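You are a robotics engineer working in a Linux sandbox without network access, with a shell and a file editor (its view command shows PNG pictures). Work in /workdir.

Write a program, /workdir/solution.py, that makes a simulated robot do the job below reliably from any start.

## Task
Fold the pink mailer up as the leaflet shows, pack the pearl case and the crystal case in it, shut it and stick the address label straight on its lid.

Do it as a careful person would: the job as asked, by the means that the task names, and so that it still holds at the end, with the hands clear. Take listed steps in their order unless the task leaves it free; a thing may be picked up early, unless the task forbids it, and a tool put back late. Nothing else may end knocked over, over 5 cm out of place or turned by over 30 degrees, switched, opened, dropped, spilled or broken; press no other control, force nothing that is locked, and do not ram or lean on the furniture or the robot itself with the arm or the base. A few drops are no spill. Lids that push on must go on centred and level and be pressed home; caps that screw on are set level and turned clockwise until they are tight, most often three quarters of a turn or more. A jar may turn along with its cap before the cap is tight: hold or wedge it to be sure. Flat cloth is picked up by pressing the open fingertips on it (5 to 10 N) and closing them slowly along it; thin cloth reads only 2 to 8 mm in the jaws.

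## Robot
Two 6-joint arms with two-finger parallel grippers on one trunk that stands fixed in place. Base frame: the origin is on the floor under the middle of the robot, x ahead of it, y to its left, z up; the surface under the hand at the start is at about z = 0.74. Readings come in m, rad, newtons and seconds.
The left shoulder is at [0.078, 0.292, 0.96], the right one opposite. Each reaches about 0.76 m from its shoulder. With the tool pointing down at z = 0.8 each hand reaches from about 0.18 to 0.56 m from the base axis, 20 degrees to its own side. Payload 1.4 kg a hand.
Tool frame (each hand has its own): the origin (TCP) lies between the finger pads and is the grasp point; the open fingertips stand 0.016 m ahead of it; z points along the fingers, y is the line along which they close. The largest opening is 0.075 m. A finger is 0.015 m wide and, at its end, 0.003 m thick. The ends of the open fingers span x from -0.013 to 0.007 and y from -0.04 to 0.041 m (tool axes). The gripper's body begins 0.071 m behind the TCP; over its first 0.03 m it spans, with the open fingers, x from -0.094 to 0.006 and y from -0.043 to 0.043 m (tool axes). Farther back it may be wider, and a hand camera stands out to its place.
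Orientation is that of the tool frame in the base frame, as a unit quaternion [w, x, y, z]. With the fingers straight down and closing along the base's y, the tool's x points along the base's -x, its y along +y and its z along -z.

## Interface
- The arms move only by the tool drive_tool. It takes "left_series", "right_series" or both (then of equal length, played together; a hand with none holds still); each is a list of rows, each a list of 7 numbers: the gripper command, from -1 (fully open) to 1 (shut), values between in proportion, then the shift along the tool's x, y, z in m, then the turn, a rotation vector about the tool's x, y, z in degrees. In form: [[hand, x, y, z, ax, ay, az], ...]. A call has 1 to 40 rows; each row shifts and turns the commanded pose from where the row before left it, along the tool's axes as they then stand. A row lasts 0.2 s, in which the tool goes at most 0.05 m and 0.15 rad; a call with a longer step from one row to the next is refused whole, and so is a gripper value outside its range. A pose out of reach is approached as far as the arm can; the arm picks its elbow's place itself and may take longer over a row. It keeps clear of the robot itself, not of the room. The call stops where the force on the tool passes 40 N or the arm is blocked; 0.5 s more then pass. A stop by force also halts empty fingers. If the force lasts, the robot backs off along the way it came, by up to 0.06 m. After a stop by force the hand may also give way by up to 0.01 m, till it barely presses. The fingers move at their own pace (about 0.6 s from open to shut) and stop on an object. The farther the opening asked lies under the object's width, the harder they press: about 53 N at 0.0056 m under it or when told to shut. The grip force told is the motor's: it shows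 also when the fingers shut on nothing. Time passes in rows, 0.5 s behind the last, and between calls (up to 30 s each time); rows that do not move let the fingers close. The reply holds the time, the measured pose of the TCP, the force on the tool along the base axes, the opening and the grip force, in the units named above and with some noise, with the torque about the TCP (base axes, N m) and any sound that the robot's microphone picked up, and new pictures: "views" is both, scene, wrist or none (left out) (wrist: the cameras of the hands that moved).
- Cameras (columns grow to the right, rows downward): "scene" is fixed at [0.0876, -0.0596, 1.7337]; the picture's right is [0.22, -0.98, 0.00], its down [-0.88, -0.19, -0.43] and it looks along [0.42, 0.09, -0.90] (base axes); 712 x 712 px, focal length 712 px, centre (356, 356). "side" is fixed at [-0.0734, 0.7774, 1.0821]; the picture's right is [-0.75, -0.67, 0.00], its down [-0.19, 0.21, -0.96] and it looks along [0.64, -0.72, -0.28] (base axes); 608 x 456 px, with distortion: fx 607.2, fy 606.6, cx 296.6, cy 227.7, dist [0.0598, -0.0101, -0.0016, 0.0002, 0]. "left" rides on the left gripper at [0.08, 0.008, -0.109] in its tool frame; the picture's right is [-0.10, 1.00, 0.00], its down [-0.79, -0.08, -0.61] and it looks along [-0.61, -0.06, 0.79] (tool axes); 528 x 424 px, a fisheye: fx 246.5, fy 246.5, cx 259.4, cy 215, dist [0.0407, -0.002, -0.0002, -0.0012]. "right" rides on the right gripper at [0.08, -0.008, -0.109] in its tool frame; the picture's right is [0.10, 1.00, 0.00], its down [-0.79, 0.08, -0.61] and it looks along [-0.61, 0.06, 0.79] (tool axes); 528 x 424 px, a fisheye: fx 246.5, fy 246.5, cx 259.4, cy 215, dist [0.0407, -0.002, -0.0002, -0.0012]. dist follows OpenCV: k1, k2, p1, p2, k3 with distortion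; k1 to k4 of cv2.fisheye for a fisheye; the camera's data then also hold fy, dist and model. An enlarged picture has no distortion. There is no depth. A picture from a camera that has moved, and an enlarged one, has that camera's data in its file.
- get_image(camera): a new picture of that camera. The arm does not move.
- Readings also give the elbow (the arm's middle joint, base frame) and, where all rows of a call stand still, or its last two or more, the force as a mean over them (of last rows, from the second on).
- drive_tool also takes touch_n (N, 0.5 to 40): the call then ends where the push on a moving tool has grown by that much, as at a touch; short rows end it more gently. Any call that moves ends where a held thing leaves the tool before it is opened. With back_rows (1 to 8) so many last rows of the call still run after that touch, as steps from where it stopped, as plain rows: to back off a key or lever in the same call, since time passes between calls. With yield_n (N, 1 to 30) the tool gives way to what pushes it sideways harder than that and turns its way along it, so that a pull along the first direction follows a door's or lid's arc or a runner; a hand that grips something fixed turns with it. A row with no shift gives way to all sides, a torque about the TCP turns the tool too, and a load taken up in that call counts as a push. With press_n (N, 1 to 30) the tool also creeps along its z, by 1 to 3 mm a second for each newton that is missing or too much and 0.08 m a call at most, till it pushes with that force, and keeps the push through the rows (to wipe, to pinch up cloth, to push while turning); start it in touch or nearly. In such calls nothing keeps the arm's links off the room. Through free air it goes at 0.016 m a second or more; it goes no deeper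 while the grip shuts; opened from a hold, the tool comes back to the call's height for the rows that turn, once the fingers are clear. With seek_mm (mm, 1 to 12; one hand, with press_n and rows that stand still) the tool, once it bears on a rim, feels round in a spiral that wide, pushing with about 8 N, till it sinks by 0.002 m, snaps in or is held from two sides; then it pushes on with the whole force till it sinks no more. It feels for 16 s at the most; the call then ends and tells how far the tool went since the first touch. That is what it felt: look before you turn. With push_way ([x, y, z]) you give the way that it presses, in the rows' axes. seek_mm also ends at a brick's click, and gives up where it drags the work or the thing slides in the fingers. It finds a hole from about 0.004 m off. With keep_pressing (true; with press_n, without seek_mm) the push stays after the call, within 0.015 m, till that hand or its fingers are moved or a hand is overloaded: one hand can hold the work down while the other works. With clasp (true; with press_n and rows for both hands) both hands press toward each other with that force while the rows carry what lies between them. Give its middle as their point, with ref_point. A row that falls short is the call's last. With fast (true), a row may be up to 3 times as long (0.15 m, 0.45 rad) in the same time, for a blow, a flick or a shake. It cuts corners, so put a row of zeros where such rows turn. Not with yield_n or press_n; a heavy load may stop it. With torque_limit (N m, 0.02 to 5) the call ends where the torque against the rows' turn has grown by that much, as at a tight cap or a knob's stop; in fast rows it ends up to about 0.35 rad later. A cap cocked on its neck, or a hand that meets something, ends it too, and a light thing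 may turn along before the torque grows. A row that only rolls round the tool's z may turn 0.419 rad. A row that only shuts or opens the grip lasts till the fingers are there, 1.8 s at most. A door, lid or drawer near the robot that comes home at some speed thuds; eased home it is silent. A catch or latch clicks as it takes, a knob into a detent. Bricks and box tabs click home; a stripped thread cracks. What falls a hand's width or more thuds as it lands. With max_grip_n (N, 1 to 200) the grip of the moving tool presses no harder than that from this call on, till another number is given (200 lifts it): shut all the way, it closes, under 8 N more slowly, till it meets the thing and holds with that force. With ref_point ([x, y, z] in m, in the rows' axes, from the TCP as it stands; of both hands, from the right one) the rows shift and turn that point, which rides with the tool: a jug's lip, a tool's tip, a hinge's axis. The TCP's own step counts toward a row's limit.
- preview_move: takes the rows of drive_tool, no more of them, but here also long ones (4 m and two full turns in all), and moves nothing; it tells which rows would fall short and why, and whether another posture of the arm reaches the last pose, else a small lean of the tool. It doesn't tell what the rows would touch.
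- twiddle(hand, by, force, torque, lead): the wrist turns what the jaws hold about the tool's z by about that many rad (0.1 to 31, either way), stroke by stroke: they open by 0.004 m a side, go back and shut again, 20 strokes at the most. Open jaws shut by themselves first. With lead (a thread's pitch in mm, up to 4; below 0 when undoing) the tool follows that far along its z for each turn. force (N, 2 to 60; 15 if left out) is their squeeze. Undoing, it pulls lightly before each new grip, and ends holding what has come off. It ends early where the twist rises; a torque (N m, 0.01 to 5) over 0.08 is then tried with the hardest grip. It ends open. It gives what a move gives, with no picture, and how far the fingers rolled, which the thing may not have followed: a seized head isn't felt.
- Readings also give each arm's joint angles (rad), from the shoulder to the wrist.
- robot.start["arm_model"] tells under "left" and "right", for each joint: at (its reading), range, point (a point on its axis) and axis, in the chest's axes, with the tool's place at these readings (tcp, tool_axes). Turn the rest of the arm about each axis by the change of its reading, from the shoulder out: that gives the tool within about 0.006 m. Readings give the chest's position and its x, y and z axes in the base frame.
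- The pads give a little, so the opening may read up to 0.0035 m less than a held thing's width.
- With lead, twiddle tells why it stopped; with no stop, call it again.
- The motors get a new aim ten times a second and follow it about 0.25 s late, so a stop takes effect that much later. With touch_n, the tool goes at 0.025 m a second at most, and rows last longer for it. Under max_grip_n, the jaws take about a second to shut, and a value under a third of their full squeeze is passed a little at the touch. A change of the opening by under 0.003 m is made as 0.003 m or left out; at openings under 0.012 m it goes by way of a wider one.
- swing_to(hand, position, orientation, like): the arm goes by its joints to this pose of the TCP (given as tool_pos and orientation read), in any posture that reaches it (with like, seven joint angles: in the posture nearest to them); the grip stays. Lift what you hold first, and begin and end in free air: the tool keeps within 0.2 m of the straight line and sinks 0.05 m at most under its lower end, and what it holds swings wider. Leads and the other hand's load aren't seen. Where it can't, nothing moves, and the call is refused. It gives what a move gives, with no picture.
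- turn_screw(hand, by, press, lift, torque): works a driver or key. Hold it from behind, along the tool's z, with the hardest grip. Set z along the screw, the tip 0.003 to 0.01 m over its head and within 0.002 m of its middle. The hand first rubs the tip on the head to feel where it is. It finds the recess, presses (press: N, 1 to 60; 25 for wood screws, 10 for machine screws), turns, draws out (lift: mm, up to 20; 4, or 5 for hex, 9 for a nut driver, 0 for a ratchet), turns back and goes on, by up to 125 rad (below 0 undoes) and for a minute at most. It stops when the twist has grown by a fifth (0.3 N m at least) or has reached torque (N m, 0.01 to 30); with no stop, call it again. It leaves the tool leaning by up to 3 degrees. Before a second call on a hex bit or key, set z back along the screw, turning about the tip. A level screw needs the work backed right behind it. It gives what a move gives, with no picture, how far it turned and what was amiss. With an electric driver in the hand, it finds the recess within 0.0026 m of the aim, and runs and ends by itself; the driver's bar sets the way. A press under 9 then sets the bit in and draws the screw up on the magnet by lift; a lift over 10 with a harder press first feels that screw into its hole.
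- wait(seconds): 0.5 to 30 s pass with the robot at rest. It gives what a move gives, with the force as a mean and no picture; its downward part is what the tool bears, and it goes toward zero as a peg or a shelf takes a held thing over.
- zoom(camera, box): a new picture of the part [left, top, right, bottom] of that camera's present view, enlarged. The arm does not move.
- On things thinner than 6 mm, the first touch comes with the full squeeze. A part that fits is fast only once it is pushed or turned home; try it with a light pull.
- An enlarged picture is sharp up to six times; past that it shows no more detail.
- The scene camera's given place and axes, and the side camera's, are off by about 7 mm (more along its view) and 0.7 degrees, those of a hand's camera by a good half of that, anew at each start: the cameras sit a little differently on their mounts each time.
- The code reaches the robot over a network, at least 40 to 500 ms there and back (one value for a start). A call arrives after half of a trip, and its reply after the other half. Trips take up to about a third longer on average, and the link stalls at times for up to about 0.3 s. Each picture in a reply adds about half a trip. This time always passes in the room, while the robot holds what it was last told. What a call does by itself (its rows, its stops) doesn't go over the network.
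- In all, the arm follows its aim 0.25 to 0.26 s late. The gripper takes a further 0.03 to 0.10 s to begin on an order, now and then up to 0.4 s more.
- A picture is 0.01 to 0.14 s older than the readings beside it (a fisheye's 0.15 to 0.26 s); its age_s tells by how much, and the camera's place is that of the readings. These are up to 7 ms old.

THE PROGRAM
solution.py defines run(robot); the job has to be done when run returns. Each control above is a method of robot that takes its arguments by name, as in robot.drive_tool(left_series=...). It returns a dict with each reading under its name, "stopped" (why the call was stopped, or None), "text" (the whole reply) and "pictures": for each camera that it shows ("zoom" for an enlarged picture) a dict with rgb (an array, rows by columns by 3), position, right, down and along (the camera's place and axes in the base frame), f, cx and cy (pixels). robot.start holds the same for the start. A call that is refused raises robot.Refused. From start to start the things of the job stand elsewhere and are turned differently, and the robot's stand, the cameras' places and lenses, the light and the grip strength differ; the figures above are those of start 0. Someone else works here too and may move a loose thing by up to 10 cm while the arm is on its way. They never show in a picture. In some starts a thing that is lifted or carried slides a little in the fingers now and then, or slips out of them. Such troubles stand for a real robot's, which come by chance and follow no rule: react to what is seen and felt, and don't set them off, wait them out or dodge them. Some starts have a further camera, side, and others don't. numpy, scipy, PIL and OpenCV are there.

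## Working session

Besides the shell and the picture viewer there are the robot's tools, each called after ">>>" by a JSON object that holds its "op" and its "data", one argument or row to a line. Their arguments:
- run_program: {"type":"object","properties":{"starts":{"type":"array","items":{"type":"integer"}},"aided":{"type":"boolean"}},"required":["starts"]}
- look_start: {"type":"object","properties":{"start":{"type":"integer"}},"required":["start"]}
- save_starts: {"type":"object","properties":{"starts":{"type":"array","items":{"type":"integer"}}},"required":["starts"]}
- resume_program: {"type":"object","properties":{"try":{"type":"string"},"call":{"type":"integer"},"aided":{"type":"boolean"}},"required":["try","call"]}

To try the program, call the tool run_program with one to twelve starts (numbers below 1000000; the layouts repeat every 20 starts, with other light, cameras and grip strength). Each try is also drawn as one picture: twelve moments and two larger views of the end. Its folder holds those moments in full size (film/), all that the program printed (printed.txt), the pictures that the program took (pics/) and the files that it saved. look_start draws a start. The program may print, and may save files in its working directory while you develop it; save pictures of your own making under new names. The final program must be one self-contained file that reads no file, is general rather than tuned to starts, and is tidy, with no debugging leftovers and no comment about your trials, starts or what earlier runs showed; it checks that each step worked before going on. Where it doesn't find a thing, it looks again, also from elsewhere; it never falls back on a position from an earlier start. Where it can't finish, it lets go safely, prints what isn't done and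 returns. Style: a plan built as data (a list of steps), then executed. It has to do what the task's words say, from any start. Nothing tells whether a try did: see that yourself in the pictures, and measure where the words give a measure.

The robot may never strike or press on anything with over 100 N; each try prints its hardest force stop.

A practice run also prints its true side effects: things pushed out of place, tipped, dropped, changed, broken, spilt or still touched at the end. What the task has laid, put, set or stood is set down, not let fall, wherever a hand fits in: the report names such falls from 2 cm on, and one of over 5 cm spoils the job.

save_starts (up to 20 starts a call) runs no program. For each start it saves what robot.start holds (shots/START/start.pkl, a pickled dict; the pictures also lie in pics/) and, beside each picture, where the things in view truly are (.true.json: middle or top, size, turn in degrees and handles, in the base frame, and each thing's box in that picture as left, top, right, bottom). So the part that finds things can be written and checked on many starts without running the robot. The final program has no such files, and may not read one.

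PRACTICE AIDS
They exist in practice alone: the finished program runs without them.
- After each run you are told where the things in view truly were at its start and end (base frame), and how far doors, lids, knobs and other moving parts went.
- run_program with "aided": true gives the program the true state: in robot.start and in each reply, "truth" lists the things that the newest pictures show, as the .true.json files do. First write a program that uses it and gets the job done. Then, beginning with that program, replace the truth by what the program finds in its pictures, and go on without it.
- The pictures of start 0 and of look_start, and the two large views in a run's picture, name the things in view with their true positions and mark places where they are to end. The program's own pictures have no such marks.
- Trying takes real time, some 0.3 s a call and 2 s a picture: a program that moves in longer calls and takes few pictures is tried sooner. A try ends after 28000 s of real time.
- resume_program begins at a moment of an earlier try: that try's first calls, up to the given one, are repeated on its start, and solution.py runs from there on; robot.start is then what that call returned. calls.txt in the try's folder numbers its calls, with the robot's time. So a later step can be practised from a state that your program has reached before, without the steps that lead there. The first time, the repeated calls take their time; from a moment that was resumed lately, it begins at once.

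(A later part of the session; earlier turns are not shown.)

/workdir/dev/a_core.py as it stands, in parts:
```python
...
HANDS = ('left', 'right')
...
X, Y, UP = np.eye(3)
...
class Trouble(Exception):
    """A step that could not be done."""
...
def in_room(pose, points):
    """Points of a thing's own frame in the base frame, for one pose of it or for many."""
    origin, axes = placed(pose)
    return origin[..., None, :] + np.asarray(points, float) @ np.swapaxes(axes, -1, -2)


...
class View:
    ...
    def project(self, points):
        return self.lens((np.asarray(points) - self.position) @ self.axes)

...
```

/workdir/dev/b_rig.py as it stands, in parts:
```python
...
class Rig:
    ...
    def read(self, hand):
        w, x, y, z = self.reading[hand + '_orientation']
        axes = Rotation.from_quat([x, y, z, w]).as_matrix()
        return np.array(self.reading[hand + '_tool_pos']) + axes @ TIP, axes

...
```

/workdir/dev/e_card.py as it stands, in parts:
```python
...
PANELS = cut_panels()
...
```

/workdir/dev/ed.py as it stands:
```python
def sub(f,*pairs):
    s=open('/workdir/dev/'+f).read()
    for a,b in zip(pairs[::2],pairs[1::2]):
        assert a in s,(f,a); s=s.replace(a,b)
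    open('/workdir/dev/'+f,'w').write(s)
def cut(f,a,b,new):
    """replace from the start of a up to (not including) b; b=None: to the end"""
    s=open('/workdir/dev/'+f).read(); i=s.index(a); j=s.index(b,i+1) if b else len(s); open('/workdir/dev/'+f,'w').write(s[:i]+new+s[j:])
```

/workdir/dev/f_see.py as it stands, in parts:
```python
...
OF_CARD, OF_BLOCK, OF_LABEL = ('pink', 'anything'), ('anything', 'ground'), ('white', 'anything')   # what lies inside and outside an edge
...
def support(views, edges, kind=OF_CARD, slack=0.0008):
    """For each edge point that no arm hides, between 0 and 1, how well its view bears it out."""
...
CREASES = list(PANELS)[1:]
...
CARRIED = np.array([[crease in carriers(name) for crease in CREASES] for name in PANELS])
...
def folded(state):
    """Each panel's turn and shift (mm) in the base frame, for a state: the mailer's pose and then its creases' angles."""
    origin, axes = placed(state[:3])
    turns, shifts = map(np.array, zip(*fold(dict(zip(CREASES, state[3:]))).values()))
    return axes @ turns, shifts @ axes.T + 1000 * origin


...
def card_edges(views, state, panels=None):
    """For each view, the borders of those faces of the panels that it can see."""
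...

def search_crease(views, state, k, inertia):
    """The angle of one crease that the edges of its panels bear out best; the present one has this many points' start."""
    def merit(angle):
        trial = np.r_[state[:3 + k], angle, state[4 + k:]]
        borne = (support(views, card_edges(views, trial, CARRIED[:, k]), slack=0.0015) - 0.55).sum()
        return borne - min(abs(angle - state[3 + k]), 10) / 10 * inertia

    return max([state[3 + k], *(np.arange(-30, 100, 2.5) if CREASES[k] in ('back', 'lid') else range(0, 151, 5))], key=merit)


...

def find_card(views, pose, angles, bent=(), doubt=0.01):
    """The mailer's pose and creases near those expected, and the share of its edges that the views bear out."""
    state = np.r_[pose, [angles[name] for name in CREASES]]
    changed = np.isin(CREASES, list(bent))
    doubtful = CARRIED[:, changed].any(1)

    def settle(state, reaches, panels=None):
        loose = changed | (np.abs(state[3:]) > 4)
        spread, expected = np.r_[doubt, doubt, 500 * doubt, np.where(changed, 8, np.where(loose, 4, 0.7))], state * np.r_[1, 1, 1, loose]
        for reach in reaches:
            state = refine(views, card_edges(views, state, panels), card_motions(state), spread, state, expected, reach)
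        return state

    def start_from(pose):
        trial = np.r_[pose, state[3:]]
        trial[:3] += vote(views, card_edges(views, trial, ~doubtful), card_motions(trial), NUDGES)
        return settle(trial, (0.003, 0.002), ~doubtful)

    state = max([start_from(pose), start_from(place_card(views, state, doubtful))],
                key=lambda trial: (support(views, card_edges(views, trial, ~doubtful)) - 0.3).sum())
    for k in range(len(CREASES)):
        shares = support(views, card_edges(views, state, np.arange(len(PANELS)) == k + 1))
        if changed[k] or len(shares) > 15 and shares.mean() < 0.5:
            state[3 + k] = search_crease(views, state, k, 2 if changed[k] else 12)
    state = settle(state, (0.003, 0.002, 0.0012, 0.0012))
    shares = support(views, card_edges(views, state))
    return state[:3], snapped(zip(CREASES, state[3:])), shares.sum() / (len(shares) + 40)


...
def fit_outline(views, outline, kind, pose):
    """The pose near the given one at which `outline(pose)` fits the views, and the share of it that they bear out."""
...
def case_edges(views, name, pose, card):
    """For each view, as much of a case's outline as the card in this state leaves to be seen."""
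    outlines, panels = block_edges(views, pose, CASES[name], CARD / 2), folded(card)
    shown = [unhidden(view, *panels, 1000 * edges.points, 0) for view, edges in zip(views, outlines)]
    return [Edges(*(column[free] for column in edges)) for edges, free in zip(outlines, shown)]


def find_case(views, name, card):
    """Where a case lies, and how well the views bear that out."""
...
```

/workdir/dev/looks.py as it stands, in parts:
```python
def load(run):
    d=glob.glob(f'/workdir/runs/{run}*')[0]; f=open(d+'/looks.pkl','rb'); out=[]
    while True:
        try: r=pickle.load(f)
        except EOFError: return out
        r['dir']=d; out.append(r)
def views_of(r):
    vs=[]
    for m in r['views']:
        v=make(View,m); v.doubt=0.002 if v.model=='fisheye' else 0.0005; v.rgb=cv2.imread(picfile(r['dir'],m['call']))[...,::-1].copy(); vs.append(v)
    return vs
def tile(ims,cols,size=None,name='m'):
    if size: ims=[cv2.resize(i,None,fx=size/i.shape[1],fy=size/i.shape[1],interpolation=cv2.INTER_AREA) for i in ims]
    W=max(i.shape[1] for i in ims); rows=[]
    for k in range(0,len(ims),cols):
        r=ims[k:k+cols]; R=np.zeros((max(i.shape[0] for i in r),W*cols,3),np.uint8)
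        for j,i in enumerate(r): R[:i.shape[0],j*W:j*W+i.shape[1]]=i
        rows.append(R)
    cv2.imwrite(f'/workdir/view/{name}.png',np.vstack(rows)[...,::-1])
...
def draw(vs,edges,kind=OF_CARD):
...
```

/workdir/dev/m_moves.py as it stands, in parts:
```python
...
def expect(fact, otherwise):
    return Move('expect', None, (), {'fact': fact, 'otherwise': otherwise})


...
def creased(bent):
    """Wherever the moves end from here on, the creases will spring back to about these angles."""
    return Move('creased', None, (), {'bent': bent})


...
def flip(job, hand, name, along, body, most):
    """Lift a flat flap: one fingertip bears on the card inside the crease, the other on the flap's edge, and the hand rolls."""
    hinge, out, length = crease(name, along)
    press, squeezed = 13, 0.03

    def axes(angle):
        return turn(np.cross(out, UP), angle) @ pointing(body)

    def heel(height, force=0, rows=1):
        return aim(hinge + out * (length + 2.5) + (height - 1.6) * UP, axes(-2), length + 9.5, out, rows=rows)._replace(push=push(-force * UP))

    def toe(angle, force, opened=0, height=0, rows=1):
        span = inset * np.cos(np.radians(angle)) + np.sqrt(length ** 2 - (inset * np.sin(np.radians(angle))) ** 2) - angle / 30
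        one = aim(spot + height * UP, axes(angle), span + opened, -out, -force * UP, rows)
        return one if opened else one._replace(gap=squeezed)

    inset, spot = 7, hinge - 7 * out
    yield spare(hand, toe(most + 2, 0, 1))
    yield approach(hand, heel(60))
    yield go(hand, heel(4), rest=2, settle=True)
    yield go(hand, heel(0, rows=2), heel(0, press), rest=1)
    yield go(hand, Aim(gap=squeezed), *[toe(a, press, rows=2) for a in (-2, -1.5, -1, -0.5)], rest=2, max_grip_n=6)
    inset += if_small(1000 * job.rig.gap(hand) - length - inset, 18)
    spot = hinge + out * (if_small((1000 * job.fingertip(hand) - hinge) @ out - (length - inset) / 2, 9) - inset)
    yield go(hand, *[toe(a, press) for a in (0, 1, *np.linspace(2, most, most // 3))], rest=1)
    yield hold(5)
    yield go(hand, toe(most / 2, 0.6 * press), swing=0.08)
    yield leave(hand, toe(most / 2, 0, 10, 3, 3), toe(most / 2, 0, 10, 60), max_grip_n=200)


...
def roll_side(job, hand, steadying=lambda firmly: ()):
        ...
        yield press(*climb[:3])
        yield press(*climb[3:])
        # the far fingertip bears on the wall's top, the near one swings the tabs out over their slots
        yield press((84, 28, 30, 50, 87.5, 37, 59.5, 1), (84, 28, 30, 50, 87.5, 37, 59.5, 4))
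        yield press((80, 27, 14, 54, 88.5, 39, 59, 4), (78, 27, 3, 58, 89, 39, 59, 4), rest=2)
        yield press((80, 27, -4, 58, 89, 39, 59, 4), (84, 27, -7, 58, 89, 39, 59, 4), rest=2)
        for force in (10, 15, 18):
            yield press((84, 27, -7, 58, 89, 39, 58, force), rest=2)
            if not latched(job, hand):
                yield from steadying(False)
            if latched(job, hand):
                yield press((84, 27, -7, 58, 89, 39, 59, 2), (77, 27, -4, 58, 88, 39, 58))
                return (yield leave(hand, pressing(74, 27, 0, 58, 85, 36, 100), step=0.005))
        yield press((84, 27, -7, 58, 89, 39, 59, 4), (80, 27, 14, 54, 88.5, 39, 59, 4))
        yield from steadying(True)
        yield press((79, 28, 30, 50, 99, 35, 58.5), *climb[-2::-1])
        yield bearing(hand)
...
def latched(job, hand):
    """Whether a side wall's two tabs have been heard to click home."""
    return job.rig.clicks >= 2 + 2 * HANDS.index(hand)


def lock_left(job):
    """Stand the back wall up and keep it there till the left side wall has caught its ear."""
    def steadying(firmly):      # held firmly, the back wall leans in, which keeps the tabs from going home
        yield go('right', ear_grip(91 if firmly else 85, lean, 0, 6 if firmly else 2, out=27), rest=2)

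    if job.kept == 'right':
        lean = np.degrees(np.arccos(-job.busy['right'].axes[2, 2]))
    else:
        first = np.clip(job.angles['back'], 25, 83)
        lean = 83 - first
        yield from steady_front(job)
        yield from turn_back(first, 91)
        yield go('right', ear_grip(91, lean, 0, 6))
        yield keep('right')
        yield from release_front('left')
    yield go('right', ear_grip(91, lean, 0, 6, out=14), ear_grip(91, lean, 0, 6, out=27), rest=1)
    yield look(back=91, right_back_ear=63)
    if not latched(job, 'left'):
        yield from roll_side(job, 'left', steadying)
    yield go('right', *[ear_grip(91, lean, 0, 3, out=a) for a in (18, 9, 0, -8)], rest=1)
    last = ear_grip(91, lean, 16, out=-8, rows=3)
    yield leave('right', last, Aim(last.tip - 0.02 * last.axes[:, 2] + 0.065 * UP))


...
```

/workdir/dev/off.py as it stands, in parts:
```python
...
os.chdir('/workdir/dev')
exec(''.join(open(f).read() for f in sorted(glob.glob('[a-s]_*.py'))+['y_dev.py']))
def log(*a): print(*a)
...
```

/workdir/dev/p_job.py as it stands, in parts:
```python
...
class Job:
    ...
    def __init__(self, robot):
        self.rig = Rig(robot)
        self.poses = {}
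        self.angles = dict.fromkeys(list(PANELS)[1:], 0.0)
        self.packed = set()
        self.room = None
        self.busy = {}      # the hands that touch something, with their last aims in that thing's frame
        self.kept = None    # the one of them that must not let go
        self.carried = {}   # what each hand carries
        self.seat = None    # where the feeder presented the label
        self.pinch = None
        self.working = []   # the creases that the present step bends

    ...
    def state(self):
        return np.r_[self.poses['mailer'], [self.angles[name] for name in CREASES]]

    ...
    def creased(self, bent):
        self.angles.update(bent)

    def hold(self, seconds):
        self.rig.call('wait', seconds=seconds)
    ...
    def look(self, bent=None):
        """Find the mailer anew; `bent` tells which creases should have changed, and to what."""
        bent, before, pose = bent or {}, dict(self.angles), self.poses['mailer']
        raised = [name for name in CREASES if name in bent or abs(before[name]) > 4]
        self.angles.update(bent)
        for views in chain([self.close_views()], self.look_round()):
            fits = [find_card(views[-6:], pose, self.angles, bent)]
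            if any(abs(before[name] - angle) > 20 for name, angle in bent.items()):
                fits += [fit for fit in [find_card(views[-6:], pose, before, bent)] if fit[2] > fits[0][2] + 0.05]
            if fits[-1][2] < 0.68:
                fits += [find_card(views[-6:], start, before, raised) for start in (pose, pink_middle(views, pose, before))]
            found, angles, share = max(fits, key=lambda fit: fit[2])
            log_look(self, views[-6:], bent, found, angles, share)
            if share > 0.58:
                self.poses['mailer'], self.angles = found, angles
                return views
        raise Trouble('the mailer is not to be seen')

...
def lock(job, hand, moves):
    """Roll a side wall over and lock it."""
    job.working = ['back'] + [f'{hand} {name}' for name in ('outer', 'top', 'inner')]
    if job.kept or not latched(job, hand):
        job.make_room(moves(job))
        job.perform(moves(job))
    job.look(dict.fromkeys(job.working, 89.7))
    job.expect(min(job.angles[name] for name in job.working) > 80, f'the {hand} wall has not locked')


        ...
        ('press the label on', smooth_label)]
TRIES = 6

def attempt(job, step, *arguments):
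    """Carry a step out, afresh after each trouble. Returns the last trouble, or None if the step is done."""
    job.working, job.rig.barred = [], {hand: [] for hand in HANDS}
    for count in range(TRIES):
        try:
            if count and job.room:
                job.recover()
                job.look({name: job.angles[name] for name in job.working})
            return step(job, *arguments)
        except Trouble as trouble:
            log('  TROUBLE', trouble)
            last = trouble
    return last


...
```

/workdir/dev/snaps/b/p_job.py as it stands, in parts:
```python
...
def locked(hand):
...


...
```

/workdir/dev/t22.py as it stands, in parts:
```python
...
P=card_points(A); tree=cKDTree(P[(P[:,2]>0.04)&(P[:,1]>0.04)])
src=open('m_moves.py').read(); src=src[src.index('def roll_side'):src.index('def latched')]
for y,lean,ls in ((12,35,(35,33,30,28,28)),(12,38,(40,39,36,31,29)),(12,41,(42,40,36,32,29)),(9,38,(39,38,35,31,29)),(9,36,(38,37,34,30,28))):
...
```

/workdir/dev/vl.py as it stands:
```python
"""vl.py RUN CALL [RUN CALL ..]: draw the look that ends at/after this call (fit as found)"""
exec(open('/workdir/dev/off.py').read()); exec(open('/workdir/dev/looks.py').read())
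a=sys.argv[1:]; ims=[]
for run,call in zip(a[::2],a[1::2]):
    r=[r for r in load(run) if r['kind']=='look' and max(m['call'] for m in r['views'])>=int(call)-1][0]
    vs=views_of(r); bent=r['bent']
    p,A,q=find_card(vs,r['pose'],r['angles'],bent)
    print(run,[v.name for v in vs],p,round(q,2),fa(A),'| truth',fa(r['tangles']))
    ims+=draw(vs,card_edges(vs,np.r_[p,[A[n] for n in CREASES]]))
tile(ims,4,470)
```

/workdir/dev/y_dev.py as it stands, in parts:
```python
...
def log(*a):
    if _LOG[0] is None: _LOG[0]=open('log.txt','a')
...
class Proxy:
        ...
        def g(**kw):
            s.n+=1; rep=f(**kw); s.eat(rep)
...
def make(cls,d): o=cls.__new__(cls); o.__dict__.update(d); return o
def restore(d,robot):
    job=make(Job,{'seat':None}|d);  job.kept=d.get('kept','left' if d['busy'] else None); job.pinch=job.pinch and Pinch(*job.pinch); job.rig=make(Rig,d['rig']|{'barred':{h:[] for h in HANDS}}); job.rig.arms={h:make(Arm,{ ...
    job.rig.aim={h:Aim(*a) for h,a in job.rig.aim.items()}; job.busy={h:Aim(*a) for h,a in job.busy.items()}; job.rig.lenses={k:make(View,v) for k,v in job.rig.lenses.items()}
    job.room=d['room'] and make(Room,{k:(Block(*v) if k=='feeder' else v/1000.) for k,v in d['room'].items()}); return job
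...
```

>>> {"op": "resume_program", "data": {
  "try": "116_start62",
  "call": 236,
  "aided": true
}}

```text
start 62: the program ran to its end; ended at 713 s after 141 calls; force stops 0; side effects: none; picture: runs/119_start62/film.png
truly, at the start (base frame, m): pink mailer middle [0.278, -0.149, 0.741], turned -158.0 degrees; pearl case middle [0.35, 0.066, 0.748], turned -157.0 degrees; pink mailer inside top [0.279, -0.153, 0.742], turned -158.0 degrees; crystal case middle [0.565, 0.102, 0.748], turned -16.0 degrees; address label middle [0.141, -0.522, 0.815], turned -166.0 degrees; pink mailer lid middle [0.337, -0.295, 0.741], turned to -0.0 degrees (shut 90.0, open 0.0); pink mailer tuck flap middle [0.366, -0.364, 0.741], turned to -0.0 degrees (shut 90.0, open 0.0); pink mailer back wall middle [0.308, -0.223, 0.741], turned to -0.0 degrees (shut 90.0, open 0.0); pink mailer right lid wing middle [0.243, -0.335, 0.741], turned to 0.0 degrees (shut 90.0, open 0.0); pink mailer left lid wing middle [0.432, -0.257, 0.741], turned to 0.0 degrees (shut 90.0, open 0.0); pink mailer right back ear middle [0.204, -0.263, 0.741], turned to 0.0 degrees (shut 90.0, open 0.0); pink mailer left back ear middle [0.411, -0.179, 0.741], turned to 0.0 degrees (shut 90.0, open 0.0); pink mailer right outer wall middle [0.167, -0.194, 0.741], turned to -0.0 degrees (shut 90.0, open 0.0); pink mailer left outer wall middle [0.388, -0.104, 0.741], turned to -0.0 degrees (shut 90.0, open 0.0); pink mailer right wall top middle [0.139, -0.205, 0.741], turned to 0.0 degrees (shut 90.0, open 0.0); pink mailer left wall top middle [0.416, -0.092, 0.741], turned to 0.0 degrees (shut 90.0, open 0.0)
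truly, at the end (base frame, m): pink mailer middle [0.337, -0.073, 0.742], turned -88.0 degrees; pearl case middle [0.498, 0.223, 0.748], turned -140.0 degrees; pink mailer inside top [0.341, -0.073, 0.743], turned -88.0 degrees; crystal case middle [0.565, 0.102, 0.748], turned -16.0 degrees; address label middle [0.141, -0.522, 0.815], turned -166.0 degrees; pink mailer left inner wall middle [0.331, 0.104, 0.752], turned to 20.3 degrees (shut 90.0, open 0.0); pink mailer right inner wall middle [0.344, -0.252, 0.742], turned to 0.0 degrees (shut 90.0, open 0.0); pink mailer left wall top middle [0.332, 0.077, 0.742], turned to 1.7 degrees (shut 90.0, open 0.0); pink mailer right wall top middle [0.343, -0.222, 0.742], turned to -0.1 degrees (shut 90.0, open 0.0); pink mailer left outer wall middle [0.333, 0.047, 0.742], turned to 0.2 degrees (shut 90.0, open 0.0); pink mailer left front ear middle [0.257, 0.036, 0.751], turned to 0.2 degrees (shut 90.0, open 0.0); pink mailer right back ear middle [0.419, -0.157, 0.765], turned to 94.2 degrees (shut 90.0, open 0.0); pink mailer right outer wall middle [0.342, -0.192, 0.742], turned to 0.1 degrees (shut 90.0, open 0.0); pink mailer left back ear middle [0.412, 0.018, 0.765], turned to 92.7 degrees (shut 90.0, open 0.0); leaflet middle [0.64, -0.322, 0.873], turned -130.0 degrees; pink mailer right front ear middle [0.265, -0.188, 0.751], turned to 0.4 degrees (shut 90.0, open 0.0)
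truly, parts that move: pink mailer lid turns from 90 (shut) to 0 (open) degrees: -0 at the start, -0 to -0 on the way, -0 at the end; pink mailer tuck flap turns from 90 (shut) to 0 (open) degrees: -0 at the start, -0 to -0 on the way, -0 at the end; pink mailer back wall turns from 90 (shut) to 0 (open) degrees: -0 at the start, -0.6 to 0.1 on the way, -0.2 at the end; pink mailer right lid wing turns from 90 (shut) to 0 (open) degrees: 0 at the start, 0 to 0.3 on the way, 0.3 at the end; pink mailer left lid wing turns from 90 (shut) to 0 (open) degrees: 0 at the start, 0 to 0.3 on the way, 0.3 at the end; pink mailer right back ear turns from 90 (shut) to 0 (open) degrees: 0 at the start, 0 to 94.7 on the way, 94.2 at the end; pink mailer left back ear turns from 90 (shut) to 0 (open) degrees: 0 at the start, 0 to 93.1 on the way, 92.7 at the end; pink mailer right outer wall turns from 90 (shut) to 0 (open) degrees: -0 at the start, -0 to 0.5 on the way, 0.1 at the end
```

```bash
cd /workdir/dev; grep '] G' ../runs/119_start62/log.txt | cut -d' ' -f2-
```

```text
G6 P13 i11 lNone lat3 | r-1.7 t-9.8 h3.7 b0 F19 a0.2 | r-0.1 t-11.6 h-3.2 b2 F20 a2.0 | r11.3 t-13.4 h-5.4 b2 F19 a15.8 | r15.6 t-9.1 h-23.4 b1 F15 a4.2
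G8 P13 i11 lNone lat0 | r-1.7 t-9.2 h3.8 b0 F18 a3.6 | r-1.3 t-9.9 h-2.2 b2 F19 a3.9 | r10.9 t-5.6 h-3.6 b1 F17 a14.5 | r16.6 t-6.9 h-5.1 b1 F17 a20.8 | r22.6 t-1.7 h-14.9 b0 F12 a6.8 | r31.0 t-2.2 h-25.3 b1 F9 a6.7
G8 P13 i11 lNone lat2 | r-1.7 t-8.6 h4.4 b0 F20 a5.9 | r0.2 t-6.3 h-2.7 b2 F24 a7.8 | r10.8 t-4.5 h-3.7 b1 F22 a18.6 | r17.2 t-5.7 h-5.1 b1 F21 a24.7 | r23.0 t-7.0 h-6.6 b1 F20 a30.3 | r31.9 t-6.3 h-9.1 b0 F17 a37.4
G8 P13 i11 lNone lat4 | r-1.7 t-8.4 h5.1 b0 F19 a8.7 | r-0.1 t-3.6 h-3.7 b1 F20 a10.9 | r10.6 t-4.6 h-5.1 b1 F19 a22.3 | r16.5 t-5.5 h-6.3 b1 F20 a28.5 | r23.1 t-5.3 h-8.6 b1 F19 a34.5 | r31.6 t-6.7 h-10.2 b-0 F17 a43.1
G8 P13 i11 lNone lat6 | r-1.7 t-8.7 h4.8 b0 F21 a13.6 | r-0.4 t-11.3 h-5.4 b3 F21 a15.6 | r11.1 t-4.4 h-6.1 b-1 F19 a27.4 | r16.8 t-5.9 h-7.8 b-1 F17 a33.5 | r22.8 t-7.1 h-9.3 b-1 F16 a39.8 | r32.0 t-7.0 h-11.4 b-2 F15 a48.4
G6 P13 i11 lNone lat4 | r-1.7 t-8.7 h4.1 b0 F21 a17.7 | r-0.5 t-9.9 h-5.1 b3 F22 a20.1 | r10.4 t-8.6 h-7.3 b2 F17 a33.1 | r16.7 t-6.8 h-9.0 b1 F17 a39.4 | r22.8 t-4.3 h-9.9 b-1 F16 a44.3 | r31.9 t-6.6 h-12.2 b-1 F15 a53.4
G8 P13 i11 lNone lat8 | r-1.6 t-7.8 h5.0 b0 F20 a21.6 | r-0.7 t-7.1 h-9.0 b-0 F16 a25.5 | r9.0 t-5.8 h-10.7 b-1 F16 a36.2 | r15.3 t-4.9 h-12.6 b-1 F19 a43.0 | r20.9 t-5.9 h-13.6 b-1 F18 a48.9 | r29.7 t-7.2 h-15.1 b-2 F18 a58.0
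G8 P13 i11 lNone lat4 | r-1.6 t-7.8 h5.2 b0 F22 a27.4 | r-0.6 t-9.7 h-10.2 b6 F22 a29.9 | r9.4 t-7.7 h-24.6 b6 F18 a62.2
```

```bash
cd /workdir/dev; python3 - <<'EOF'
import glob,re,numpy as np
for f in sorted(glob.glob('../runs/11[36]*/log.txt')):
    out=[];key=None;mx=0
    for l in open(f):
        m=re.search(r'=== step (\d+)',l)
        if m:
            if key: out.append(f'{key}:{mx:.0f}')
            key=int(m[1]) if int(m[1]) in(2,3,4,6,8) else None; mx=0
        elif key:
            m=re.search(r'\. [lr] [LR] .*? F ([-\d.]+),([-\d.]+),([-\d.]+) g(\d+)',l)
            if m and int(m[4])>25: mx=max(mx,np.linalg.norm([float(x) for x in m.groups()[:3]]))
            if 'limit' in l: out.append('!'+re.search(r'row \d+',l)[0])
    print(f[8:19],*out)
EOF
W=200 ./seg 116_start63 80 86 | cut -c1-200;  W=200 ./seg 116_start66 68 75 | cut -c1-200
```

```text
113_start60 2:17 3:16 !row 11 !row 11 4:23 6:20 8:21
113_start61
113_start62 2:22 3:0 4:22 6:18 8:20
113_start63 !row 20 !row 20 2:16 3:16 4:18 6:22 8:20
113_start64 2:19 3:17 4:17 6:20 8:20
113_start65 2:19 3:22 4:17 6:20 8:23
113_start66 !row 24 !row 24 !row 3 !row 3 2:18 3:21 !row 10 !row 10 4:21 6:23 !row 12 !row 12 8:19
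113_start67 2:16 3:18 4:16 6:18 8:22
113_start68
113_start69 2:19 3:21 4:22 6:19 8:20
116_start62 2:21 3:0 4:22 6:19
116_start63 !row 20 !row 20 2:21 3:25 4:21 6:22
116_start66 !row 26 !row 26 2:21 3:25 4:17 6:16
[82] look 343,71,173 d1,-2,-13 e-0,-1,-0.0 q0.82 
[82] room [  0.343   0.071 172.962] -> [  0.34   0.   -90.  ] rating 14
[82] drag mailer 15 of 22 [('left', array([0.4 , 0.1 , 0.74]), array([-1.,  0.,  0.])), ('right', array([ 0.34, -0.02,  0.74]), array([-1.,  0.,  0.]))]
[86] !! ['stopped in row 20 (left hand): the force on the tool passed its limit at 40 N (the readings are from after the stop); the commanded pose is now the measured one']
[86] TROUBLE a hand was stopped: stopped in row 20 (left hand): the force on the tool passed its limit at 40 N (the readings are from after the stop); the commanded pose is now the measured one
[71] look 316,-95,-1 d-0,0,-0 e-1,-0,0.5 q0.87 
[71] === step 2 loosen the left inner wall cpu 12
[71] room [ 0.316 -0.095 -1.484] -> [  0.32  -0.02 -90.  ] rating 14
[71] drag mailer 16 of 20 [('left', array([ 0.31, -0.03,  0.74]), array([-1.,  0.,  0.])), ('right', array([ 0.38, -0.13,  0.74]), array([-1.,  0.,  0.]))]
[75] !! ['stopped in row 26 (right hand): the force on the tool passed its limit at 40 N (the readings are from after the stop); the commanded pose is now the measured one']
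[75] TROUBLE a hand was stopped: stopped in row 26 (right hand): the force on the tool passed its limit at 40 N (the readings are from after the stop); the commanded pose is now the measured one
```

```bash
cd /workdir/dev; python3 - <<'EOF'
import sys; sys.path.insert(0,'/workdir/dev')
from ed import *
sub('m_moves.py','press, squeezed = 13, 0.03','press, squeezed = 18, 0.03')
sub('m_moves.py','rest=2, max_grip_n=6)','rest=2, max_grip_n=7)')
sub('m_moves.py',"""rows=rows)._replace(push=push(-force * UP))

    def toe""","""rows=rows)._replace(
            push=push(-force * UP, -0.008 * out))

    def toe""")
sub('p_job.py','TRIES = 6','TRIES = 8')
EOF
./sm 113_start62 113_start64 113_start67 | cut -c1-1500; grep -n 'look' ../runs/113_start62/log.txt | grep 'ri=' | head; grep look ../runs/116_start62/log.txt | head -4; python3 vl.py 113_start62 73 113_start62 626 113_start64 514
```

```text
113_start62 #2 Sp d #4 d d d L[159:d-46,37,-19 q0.84] d d ![172:"right hand out of reach, approached as far as arm can: row ] T[172:a pose lies out of right arm's reach] d d d #8 T[294:front 1] d T[326:front 4] T[347:front 9] #13 clickclick #14 {note way l 1 at 27/29 ends 31 14 b20} T[561:right wall has not clicked home] T[620:right wall has not clicked home] T[679:right wall has not clicked home] T[738:right wall has not clicked home] T[797:right wall has not clicked home] T[856:right wall has not clicked home] {GIVEN UP} [856 calls]
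113_start64 #2 Sp d L[154:d2,32,-28 q0.88] #3 Sc d #6 d T[282:right back ear 6] #8 T[336:front 9] #13 clickclick T[510:left wall has not locked] T[518:left wall has not locked] T[526:left wall has not locked] T[534:left wall has not locked] T[542:left wall has not locked] T[550:left wall has not locked] {GIVEN UP} [550 calls]
113_start67 d #4 Sp Sc d #5 d L[248:d-34,15,-12 q0.84] d dd #8 d T[356:front 6] dd #10 {at pearl n4 e17,-24,77.5 q0.31} {at pearl n8 e17,-23,77.5 q0.32} {at pearl n12 e-21,-15,-79.2 q0.37} {at pearl n16 e17,-22,79.1 q0.39} T[433:pearl case is not to be seen] {at pearl n4 e-0,0,-1.2 q0.64} {at pearl n8 e-21,-16,-76.6 q0.34} {at pearl n12 e207,-75,-77.9 q0.53} {at pearl n16 e-20,-15,-81.8 q0.40} T[459:pearl case is not to be seen] {at pearl n4 e1,1,-1.2 q0.64} {at pearl n8 e-21,-16,-76.1 q0.35} {at pearl n12 e-21,-15,-77.3 q0.36} {at pearl n16 e-20,-15,-81.5 q0.40} T[485:pearl case is not to be seen] {at pearl n4 e0,0,-1.6 q0.68} {at pearl n8 e-21,-16,-76.7 q0.34} {at pearl n12 e-21,-15,-78.1 q0.36} {at pearl n16 e17,-23,77.3 q0.38} T[511:pearl case is not to be seen] {at pearl n4 e-1,1,1.9 q0.67} {at pearl n8 e-21,-15,-77.0 q0.34} {at pearl n12 e207,-75,-79.0 q0.53} {at pearl n16 e17,-23,77.2 q0.38} T[537:pearl case is not to be seen] {at pearl n4 e0,0,-1.4 q0.66} {at pearl n8 e-21,-15,-77.1 q0.34} {at pearl n12 e-21,-15,-79.0 q0.38} {at pearl n16 e-20,-15,-79.7 q0.37} T[563:pearl case is not to be seen] {GIVEN UP} [563 calls]
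10:[73]   look 277,-147,-158 d0,0,-0 e-1,2,0.0 q0.85 ri=139
39:[137]   look 227,-82,-94 d-28,-1,5 e-0,2,-0.2 q0.78 rt=79/0 ri=-0
48:[170]   look 271,-82,-87 d5,-17,-2 e-1,2,0.1 q0.86 ro=-0 rt=18/0 ri=27/0
53:[179]   look 271,-82,-87 d-0,-0,0 e-1,2,0.2 q0.86 lbe=0 rt=18/0 ri=28/0
56:[190]   look 257,-9,-79 d-23,11,-7 e-1,2,-0.1 q0.83 rt=12/0 ri=24/0
59:[201]   look 281,-28,-71 d1,-8,1 e-1,1,-0.0 q0.88 rt=2 ri=-0
282:[567]   look 381,-65,-93 d0,2,-2 e-2,1,0.2 q0.75 b=90 lt=90/84 li=90/96 rfe=93/51 rbe=76 ro=89/0 rt=118/-0 ri=71/0
331:[626]   look 380,-64,-93 d-1,1,-0 e-2,1,0.1 q0.74 b=90 lt=90/84 li=90/95 rfe=38/35 ro=62/0 rt=18/-0 ri=70/0
380:[685]   look 379,-63,-93 d-1,1,-0 e-2,1,0.0 q0.74 b=90 lt=90/85 li=90/95 ro=61/0 rt=20/-0 ri=74/0
429:[744]   look 379,-62,-93 d-0,1,-0 e-2,1,-0.1 q0.75 b=90 lt=90/85 li=90/94 ro=61/0 rt=21/-0 ri=75/0
[50] === step 1 look round cpu 4
[71]   look 276,-147,-158 d0,0,-0 e-2,2,-0.0 q0.85 ri=139
[98]   look 276,-147,-158 d-0,-0,-0 e-2,2,-0.0 q0.85 
[109]   look 265,-93,-136 d-14,10,-3 e-1,2,-0.6 q0.85 rt=80
113_start62 ['left', 'right', 'scene', 'side'] [   0.2766   -0.1469 -157.9875] 0.85 ri=139 | truth 
113_start62 ['left', 'right', 'scene', 'side'] [  0.3799  -0.0637 -92.9436] 0.74 b=90 f=90 lbe=90 lfe=90 li=90 lo=90 lt=90 rbe=76 rfe=38 ri=70 ro=62 rt=18 | truth lfe=90 li=95 lo=90 lt=84 rbe=75 rfe=35
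113_start64 ['left', 'right', 'side', 'scene'] [  0.3826   0.0031 270.0567] 0.8 b=91 f=90 lbe=97 lfe=99 li=66 lo=89 lt=113 rbe=93 rfe=98 ri=23 | truth lfe=89 li=93 lo=90 lt=86 rbe=94 ri=21
```

View /workdir/view/m.png

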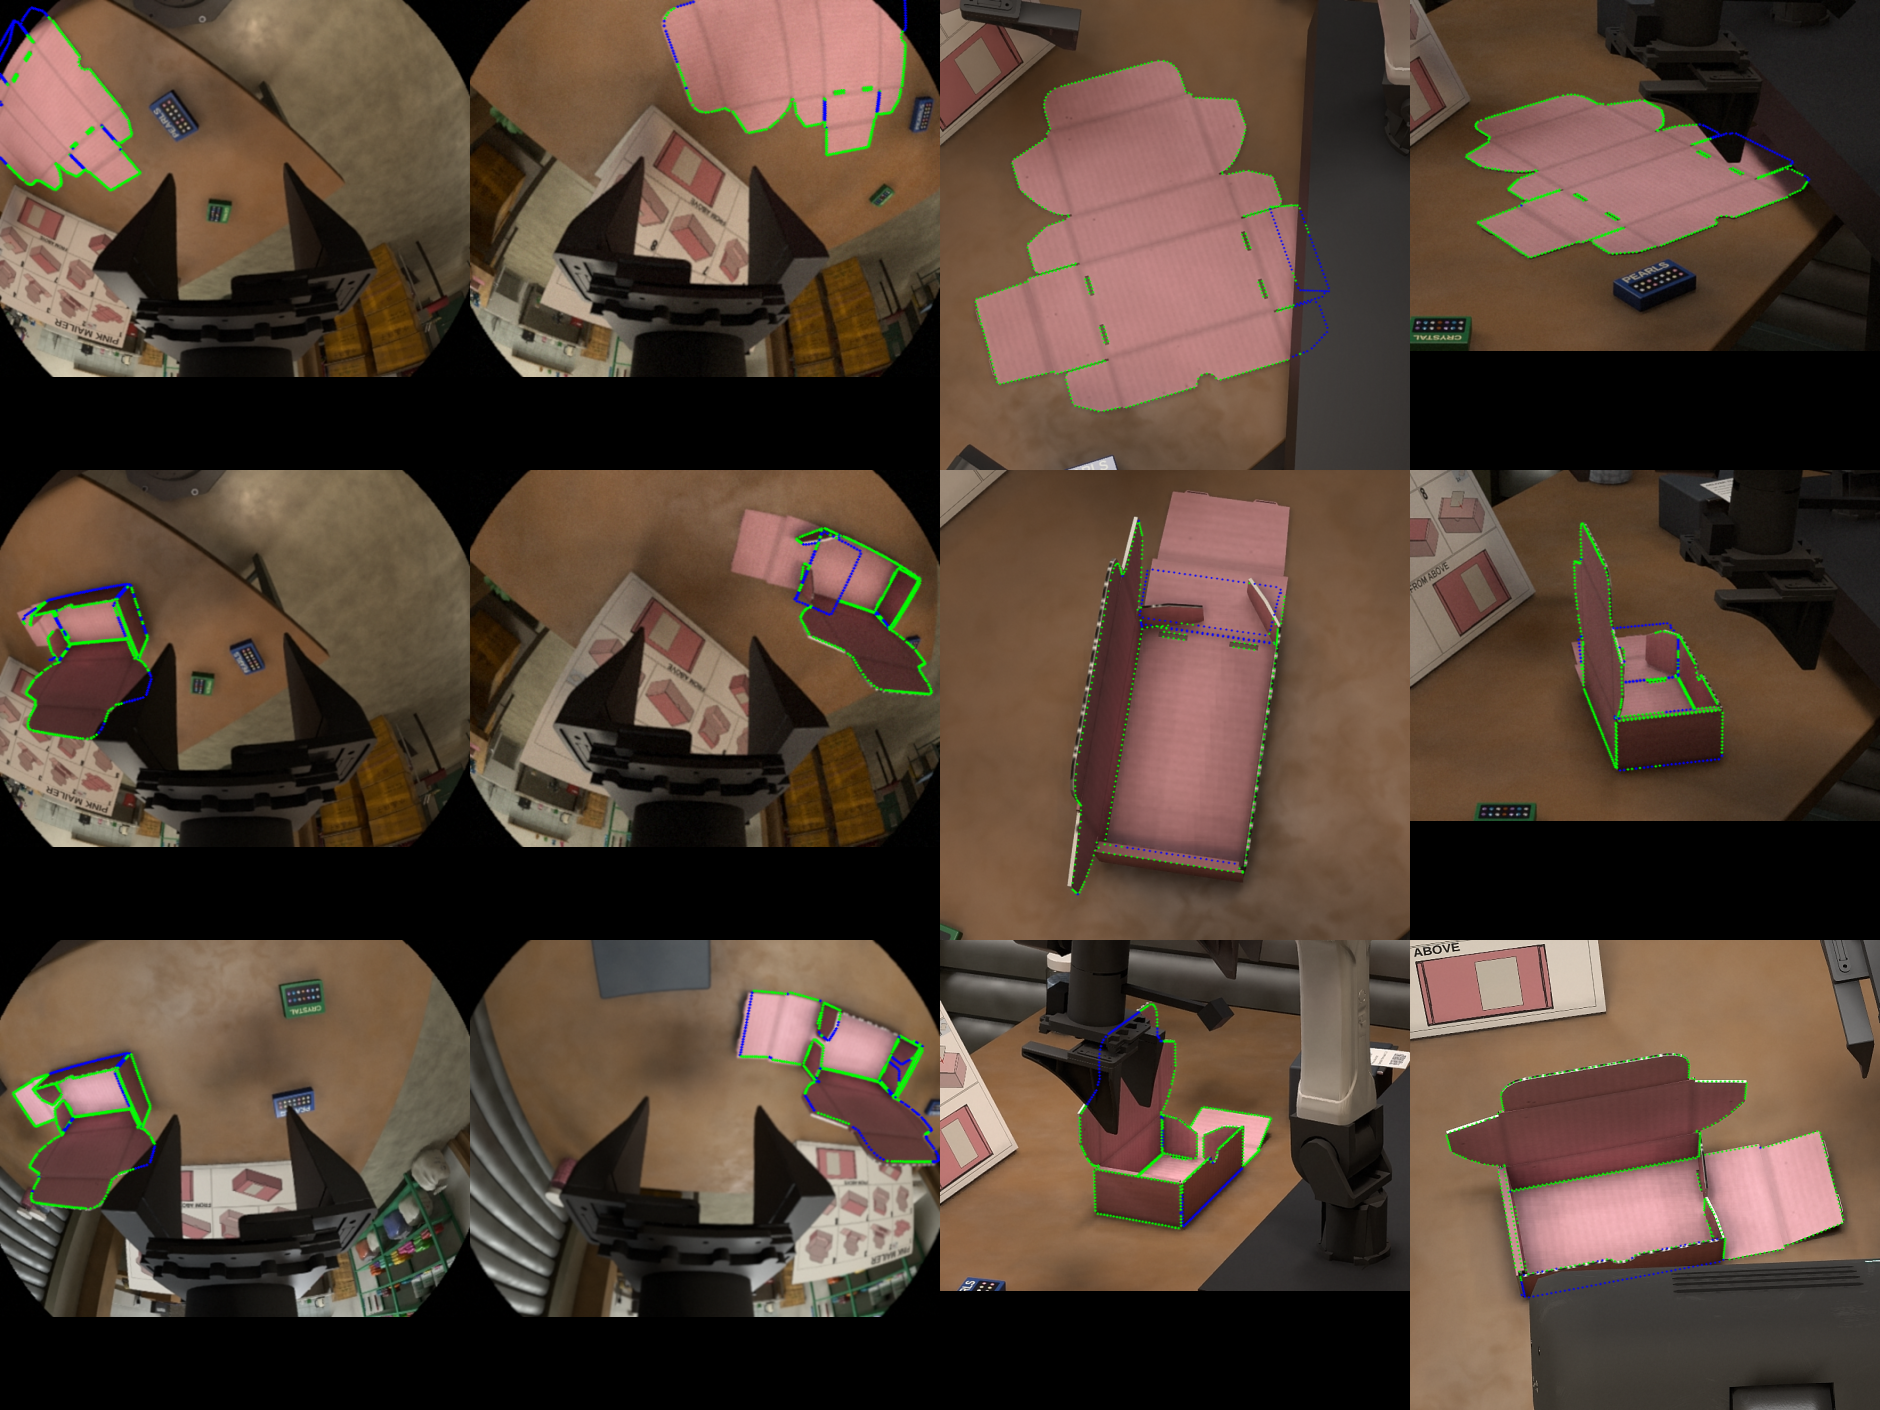

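```bash
cd /workdir/dev; python3 - <<'EOF'
import sys; sys.path.insert(0,'/workdir/dev')
from ed import *
cut('f_see.py','def search_crease','def find_card','''def search_crease(views, state, k, changed):
    """The angle of one crease that the edges of its panels bear out best; one that was left alone has to be seen elsewhere to change."""
    def merit(angle):
        trial = np.r_[state[:3 + k], angle, state[4 + k:]]
        borne = (support(views, card_edges(views, trial, CARRIED[:, k]), slack=0.0015) - 0.55).sum()
        return borne - min(abs(angle - state[3 + k]), 10) / 10 * (2 if changed else 12)

    best = max([state[3 + k], *(np.arange(-30, 100, 2.5) if CREASES[k] in ('back', 'lid') else range(0, 151, 5))], key=merit)
    return best if changed or merit(best) > -6 else state[3 + k]


def snapped(angles, locked):
    """The angles with those of the locked side walls, and of what they hold, made exact."""
    for side in locked:
        angles = angles | {f'{side} {name}': 89.7 for name in ('outer', 'top', 'inner', 'front ear', 'back ear')}
        angles.update(back=90.0, lid=angles['lid'] + angles['back'] - 90)
    return angles


''')
sub('f_see.py','search_crease(views, state, k, 2 if changed[k] else 12)','search_crease(views, state, k, changed[k])')
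sub('f_see.py','snapped(zip(CREASES, state[3:]))','dict(zip(CREASES, state[3:]))')
sub('p_job.py',"""        self.angles = dict.fromkeys(list(PANELS)[1:], 0.0)
        self.packed = set()
""","""        self.angles = self.seen = dict.fromkeys(CREASES, 0.0)   # as they should be now, and as they were last seen
        self.locked, self.packed = set(), set()
""")
sub('p_job.py',"""        self.angles.update(bent)

    def hold""","""        self.angles = self.angles | bent

    def hold""")
sub('p_job.py',"bent or {}, dict(self.angles), self.poses['mailer']","bent or {}, self.seen, self.poses['mailer']")
sub('p_job.py',"""        self.angles.update(bent)
        for views""","""        self.creased(bent)
        for views""")
sub('p_job.py',"""                self.poses['mailer'], self.angles = found, angles
""","""                self.poses['mailer'] = found
                self.angles = self.seen = snapped(angles, self.locked)
""")
sub('p_job.py',"if job.kept or not latched(job, hand):","if job.kept or not latched(job):")
sub('p_job.py',"""    job.expect(min(job.angles[name] for name in job.working) > 80, f'the {hand} wall has not locked')
""","""    if min(job.angles['back'], job.angles[f'{hand} outer']) < 80:
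        job.rig.clicks = 0
        raise Trouble(f'the {hand} wall has not locked')
    job.locked.add(hand)
    job.angles = job.seen = snapped(job.angles, job.locked)
""")
sub('p_job.py',"job.working, job.rig.barred = [], {hand: [] for hand in HANDS}","job.working, job.rig.clicks, job.rig.barred = [], 0, {hand: [] for hand in HANDS}")
s=open('m_moves.py').read().replace("latched(job, hand)","latched(job)").replace("latched(job, 'left')","latched(job)").replace("job.rig.clicks >= 2 + 2 * HANDS.index(hand)","job.rig.clicks >= 2").replace("Whether a side wall's two tabs have been heard to click home.","Whether two tabs have been heard to click home in this step.")
open('m_moves.py','w').write(s)
sub('y_dev.py',"job=make(Job,{'seat':None}|d);","job=make(Job,{'seat':None,'seen':d['angles'],'locked':{h for h in HANDS if d['angles'][h+' top']==89.7}}|d);")
EOF
grep -n "angles\.update\|angles\[.*\] *= " [a-s]_*.py dry; cat off.py dry | head -80
cat > t31.py <<'EOF'
exec(open('/workdir/dev/off.py').read()); exec(open('/workdir/dev/looks.py').read())
rs=[r for r in load('113_start67') if r['kind']=='locate' and r['step']==10]
r=rs[7]; vs=views_of(r); t=r['truth']['pearl case']; pose=np.array([*t['centre'][:2],t['yaw']],float)
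st=np.r_[r['pose'],[r['angles'][n] for n in CREASES]]
E=case_edges(vs,'pearl case',pose,st); ims=draw(vs,E,OF_BLOCK); out=[]
for v,im,e in zip(vs,ims,E):
    c=v.project(in_room(pose,[[0,0,0.008]]))[0]; print(v.name,c.round(),len(e.part),np.round(support([v],[e],OF_BLOCK).mean(),2) if len(support([v],[e],OF_BLOCK)) else None,len(support([v],[e],OF_BLOCK)))
    out.append(cv2.getRectSubPix(im,(160,160),tuple(map(float,np.clip(c,0,700)))))
tile(out,8,230)
for n in (4,8,12,16): print(n,fit_outline(vs[:n],lambda p:case_edges(vs[:n],'pearl case',p,st),OF_BLOCK,pose),find_case(vs[:n],'pearl case',st),pose)
EOF
python3 t31.py
```

```text
f_see.py:257:        angles.update(back=90.0, lid=angles['lid'] + angles['back'] - 90)
dry:32:def look(s,bent=None): s.angles.update(bent or {}); return s.close_views()
import glob,pickle,os,json
os.chdir('/workdir/dev')
exec(''.join(open(f).read() for f in sorted(glob.glob('[a-s]_*.py'))+['y_dev.py']))
def log(*a): print(*a)
def shot(L):
    S=pickle.load(open(f'/workdir/shots/{L}/start.pkl','rb')); S['truth']=[t for f in glob.glob(f'/workdir/shots/{L}/pics/*.true.json') for t in json.load(open(f))['things']]
    class R: start=S; Refused=Exception
    _P[0]=Proxy(R); job=Job(_P[0]); job.poses['mailer']=tpose('mailer'); l=job.poses['label']=tpose('address label')
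    for n in CASES: job.poses[n]=tpose(n)
    job.room=Room(list(job.rig.lenses.values()),job.poses['mailer'],Block(l+0.0428*heading(l[2]+90),(0.12,0.118,0.075)))
    return job
def ck(run,i):
    d=pickle.load(open(glob.glob(f'/workdir/runs/{run}*')[0]+f'/ck_{i:02d}.pkl','rb')); return restore(d[0],None)
#!/usr/bin/env python3
"""dry [-v] layouts..: run solution.py against a mock robot that tracks perfectly (log in /tmp/dryN/log.txt)"""
import re,sys,os,pickle,copy,json,glob,numpy as np,zlib,base64,time
from scipy.spatial.transform import Rotation as Ro
class M:
    class Refused(Exception): pass
    def __init__(s):
        s.start=dict(S); s.r={k:v for k,v in S.items() if k!='pictures'}; s.width=None
        if G['RESUME']: s.r.update(pickle.loads(zlib.decompress(base64.b64decode(G['RESUME'])))[0]['rig']['reading'])
        else: s.start['truth']=[t for f in glob.glob(f'/workdir/shots/{L}/pics/*.true.json') for t in json.load(open(f))['things']]
    def rep(s,**k): return dict(s.r,text='',stopped=None,**k)
    def drive_tool(s,**k):
        for h in('left','right'):
            if h+'_series' not in k: continue
            w,x,y,z=s.r[h+'_orientation']; R=Ro.from_quat([x,y,z,w]).as_matrix(); p=np.array(s.r[h+'_tool_pos'])
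            assert len(k[h+'_series'])<=40
            for row in k[h+'_series']:
                assert np.linalg.norm(row[1:4])<=0.05 and np.linalg.norm(row[4:])<=8.59,row
                p=p+R@row[1:4]; R=R@Ro.from_rotvec(row[4:],degrees=True).as_matrix()
            x,y,z,w=Ro.from_matrix(R).as_quat(); s.r[h+'_orientation']=[w,x,y,z]; s.r[h+'_tool_pos']=list(p); s.r[h+'_finger_gap']=(1-row[0])*0.0375
        return s.rep(pictures={})
    def get_image(s,camera): return s.rep(pictures={camera:S['pictures'][camera]})
    def zoom(s,camera,box): return s.rep(pictures={'zoom':S['pictures'][camera]})
    def swing_to(s,hand,position,orientation,like=None): s.r[hand+'_orientation']=orientation; s.r[hand+'_tool_pos']=position; return s.rep()
    def wait(s,seconds): return s.rep()
    def preview_move(s,**k): return s.rep()
def survey(job):
    g=type('g',(),G); job.poses['mailer']=g.tpose('mailer'); l=g.tpose('address label'); job.poses['label']=l
    for n in g.CASES: job.poses[n]=g.tpose(n)
    job.room=g.Room(list(job.rig.lenses.values()),job.poses['mailer'],g.Block(l+0.0428*g.heading(l[2]+90),(0.12,0.118,0.075)))
    job.rig.travel({h:job.rig.direct(h,job.lookout(h)) for h in g.HANDS})
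def look(s,bent=None): s.angles.update(bent or {}); return s.close_views()
src=open('/workdir/solution.py').read()
for L in [int(a) for a in sys.argv[1:] if a!='-v'] or [15]:
    os.makedirs(f'/tmp/dry{L}',exist_ok=True); os.chdir(f'/tmp/dry{L}'); os.system('rm -f ./*')
    G={'__name__':'sol','DRY':True}; exec(compile(src,'solution.py','exec'),G); S=pickle.load(open(f'/workdir/shots/{L}/start.pkl','rb'))
    G['PLAN'][:2]=[('m',lambda j:0),('s',survey)]; G['Job'].holds=G['Job'].expect=lambda *a,**k:1; G['Job'].look=look; G['Job'].hold=lambda s,seconds:setattr(s.rig,'clicks',s.rig.clicks+2*(G['STEP'][0] in(13,14))); G['Job'].locate=lambda s,*a,**k:list(s.look_round()); G['Job'].glance=G['borne_out']=lambda *a,**k:0; G['label_on_lid']=lambda j:np.array([20,2.5]); t0=time.time()
    G['run'](M()); t=open('log.txt').read(); out=[]
    for l in t.split('\n'):
        w=l.split()
        if '=== step' in l: st=w[3]
        elif '  room ' in l: p=np.array(l.split('->')[1].split('rating')[0].strip(' []').split(),float); out.append(f'{st}:{p[0]*100:.0f},{p[1]*100:.0f},{p[2]:.0f}r{w[-1]}')
        elif '  drag ' in l and 'case' in l: out.append('F'+w[2][0])
        elif 'TROUBLE' in l: out.append(f'T{st}('+l.split('TROUBLE')[1][:50]+')')
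        elif '  pinch' in l: out.append('P'+re.sub('[^-0-9,]|^.*?=','',l).replace(',,',',')+l.split("'")[1][0])
        elif 'note way' in l: out.append(f'W{st}{w[3]}{w[4]}')
        elif '  stow ' in l: out.append('S'+w[2][0])
    print(L,' '.join(out),f'{time.time()-t0:.0f}s',t[t.index('Traceback'):][:300].strip() if 'Traceback' in t else 'ok')
left [331.  20.] 74 0.76 67
right [543. 127.] 74 None 0
scene [-14. 665.] 74 0.81 26
side [321. 537.] 74 None 0
left [282.  38.] 74 0.9 38
right [ 413. -182.] 74 None 0
scene [-14. 665.] 74 0.87 23
side [321. 537.] 74 None 0
4 (array([  0.2735,   0.3491, -98.9863]), np.float64(0.6213592233009708)) (array([ 0.274 ,  0.3481, 78.7633]), np.float64(0.6429209173829468)) [   0.274    0.348 -100.   ]
8 (array([  0.273 ,   0.3481, -99.2894]), np.float64(0.7089851383006934)) (array([0.2528, 0.3324, 3.4407]), np.float64(0.34216151608677664)) [   0.274    0.348 -100.   ]
12 (array([  0.273 ,   0.3481, -99.2894]), np.float64(0.7089851383006934)) (array([0.2528, 0.3324, 3.4407]), np.float64(0.34216151608677664)) [   0.274    0.348 -100.   ]
16 (array([  0.273 ,   0.3481, -99.2894]), np.float64(0.7089851383006934)) (array([0.2528, 0.3324, 3.4407]), np.float64(0.34216151608677664)) [   0.274    0.348 -100.   ]
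```

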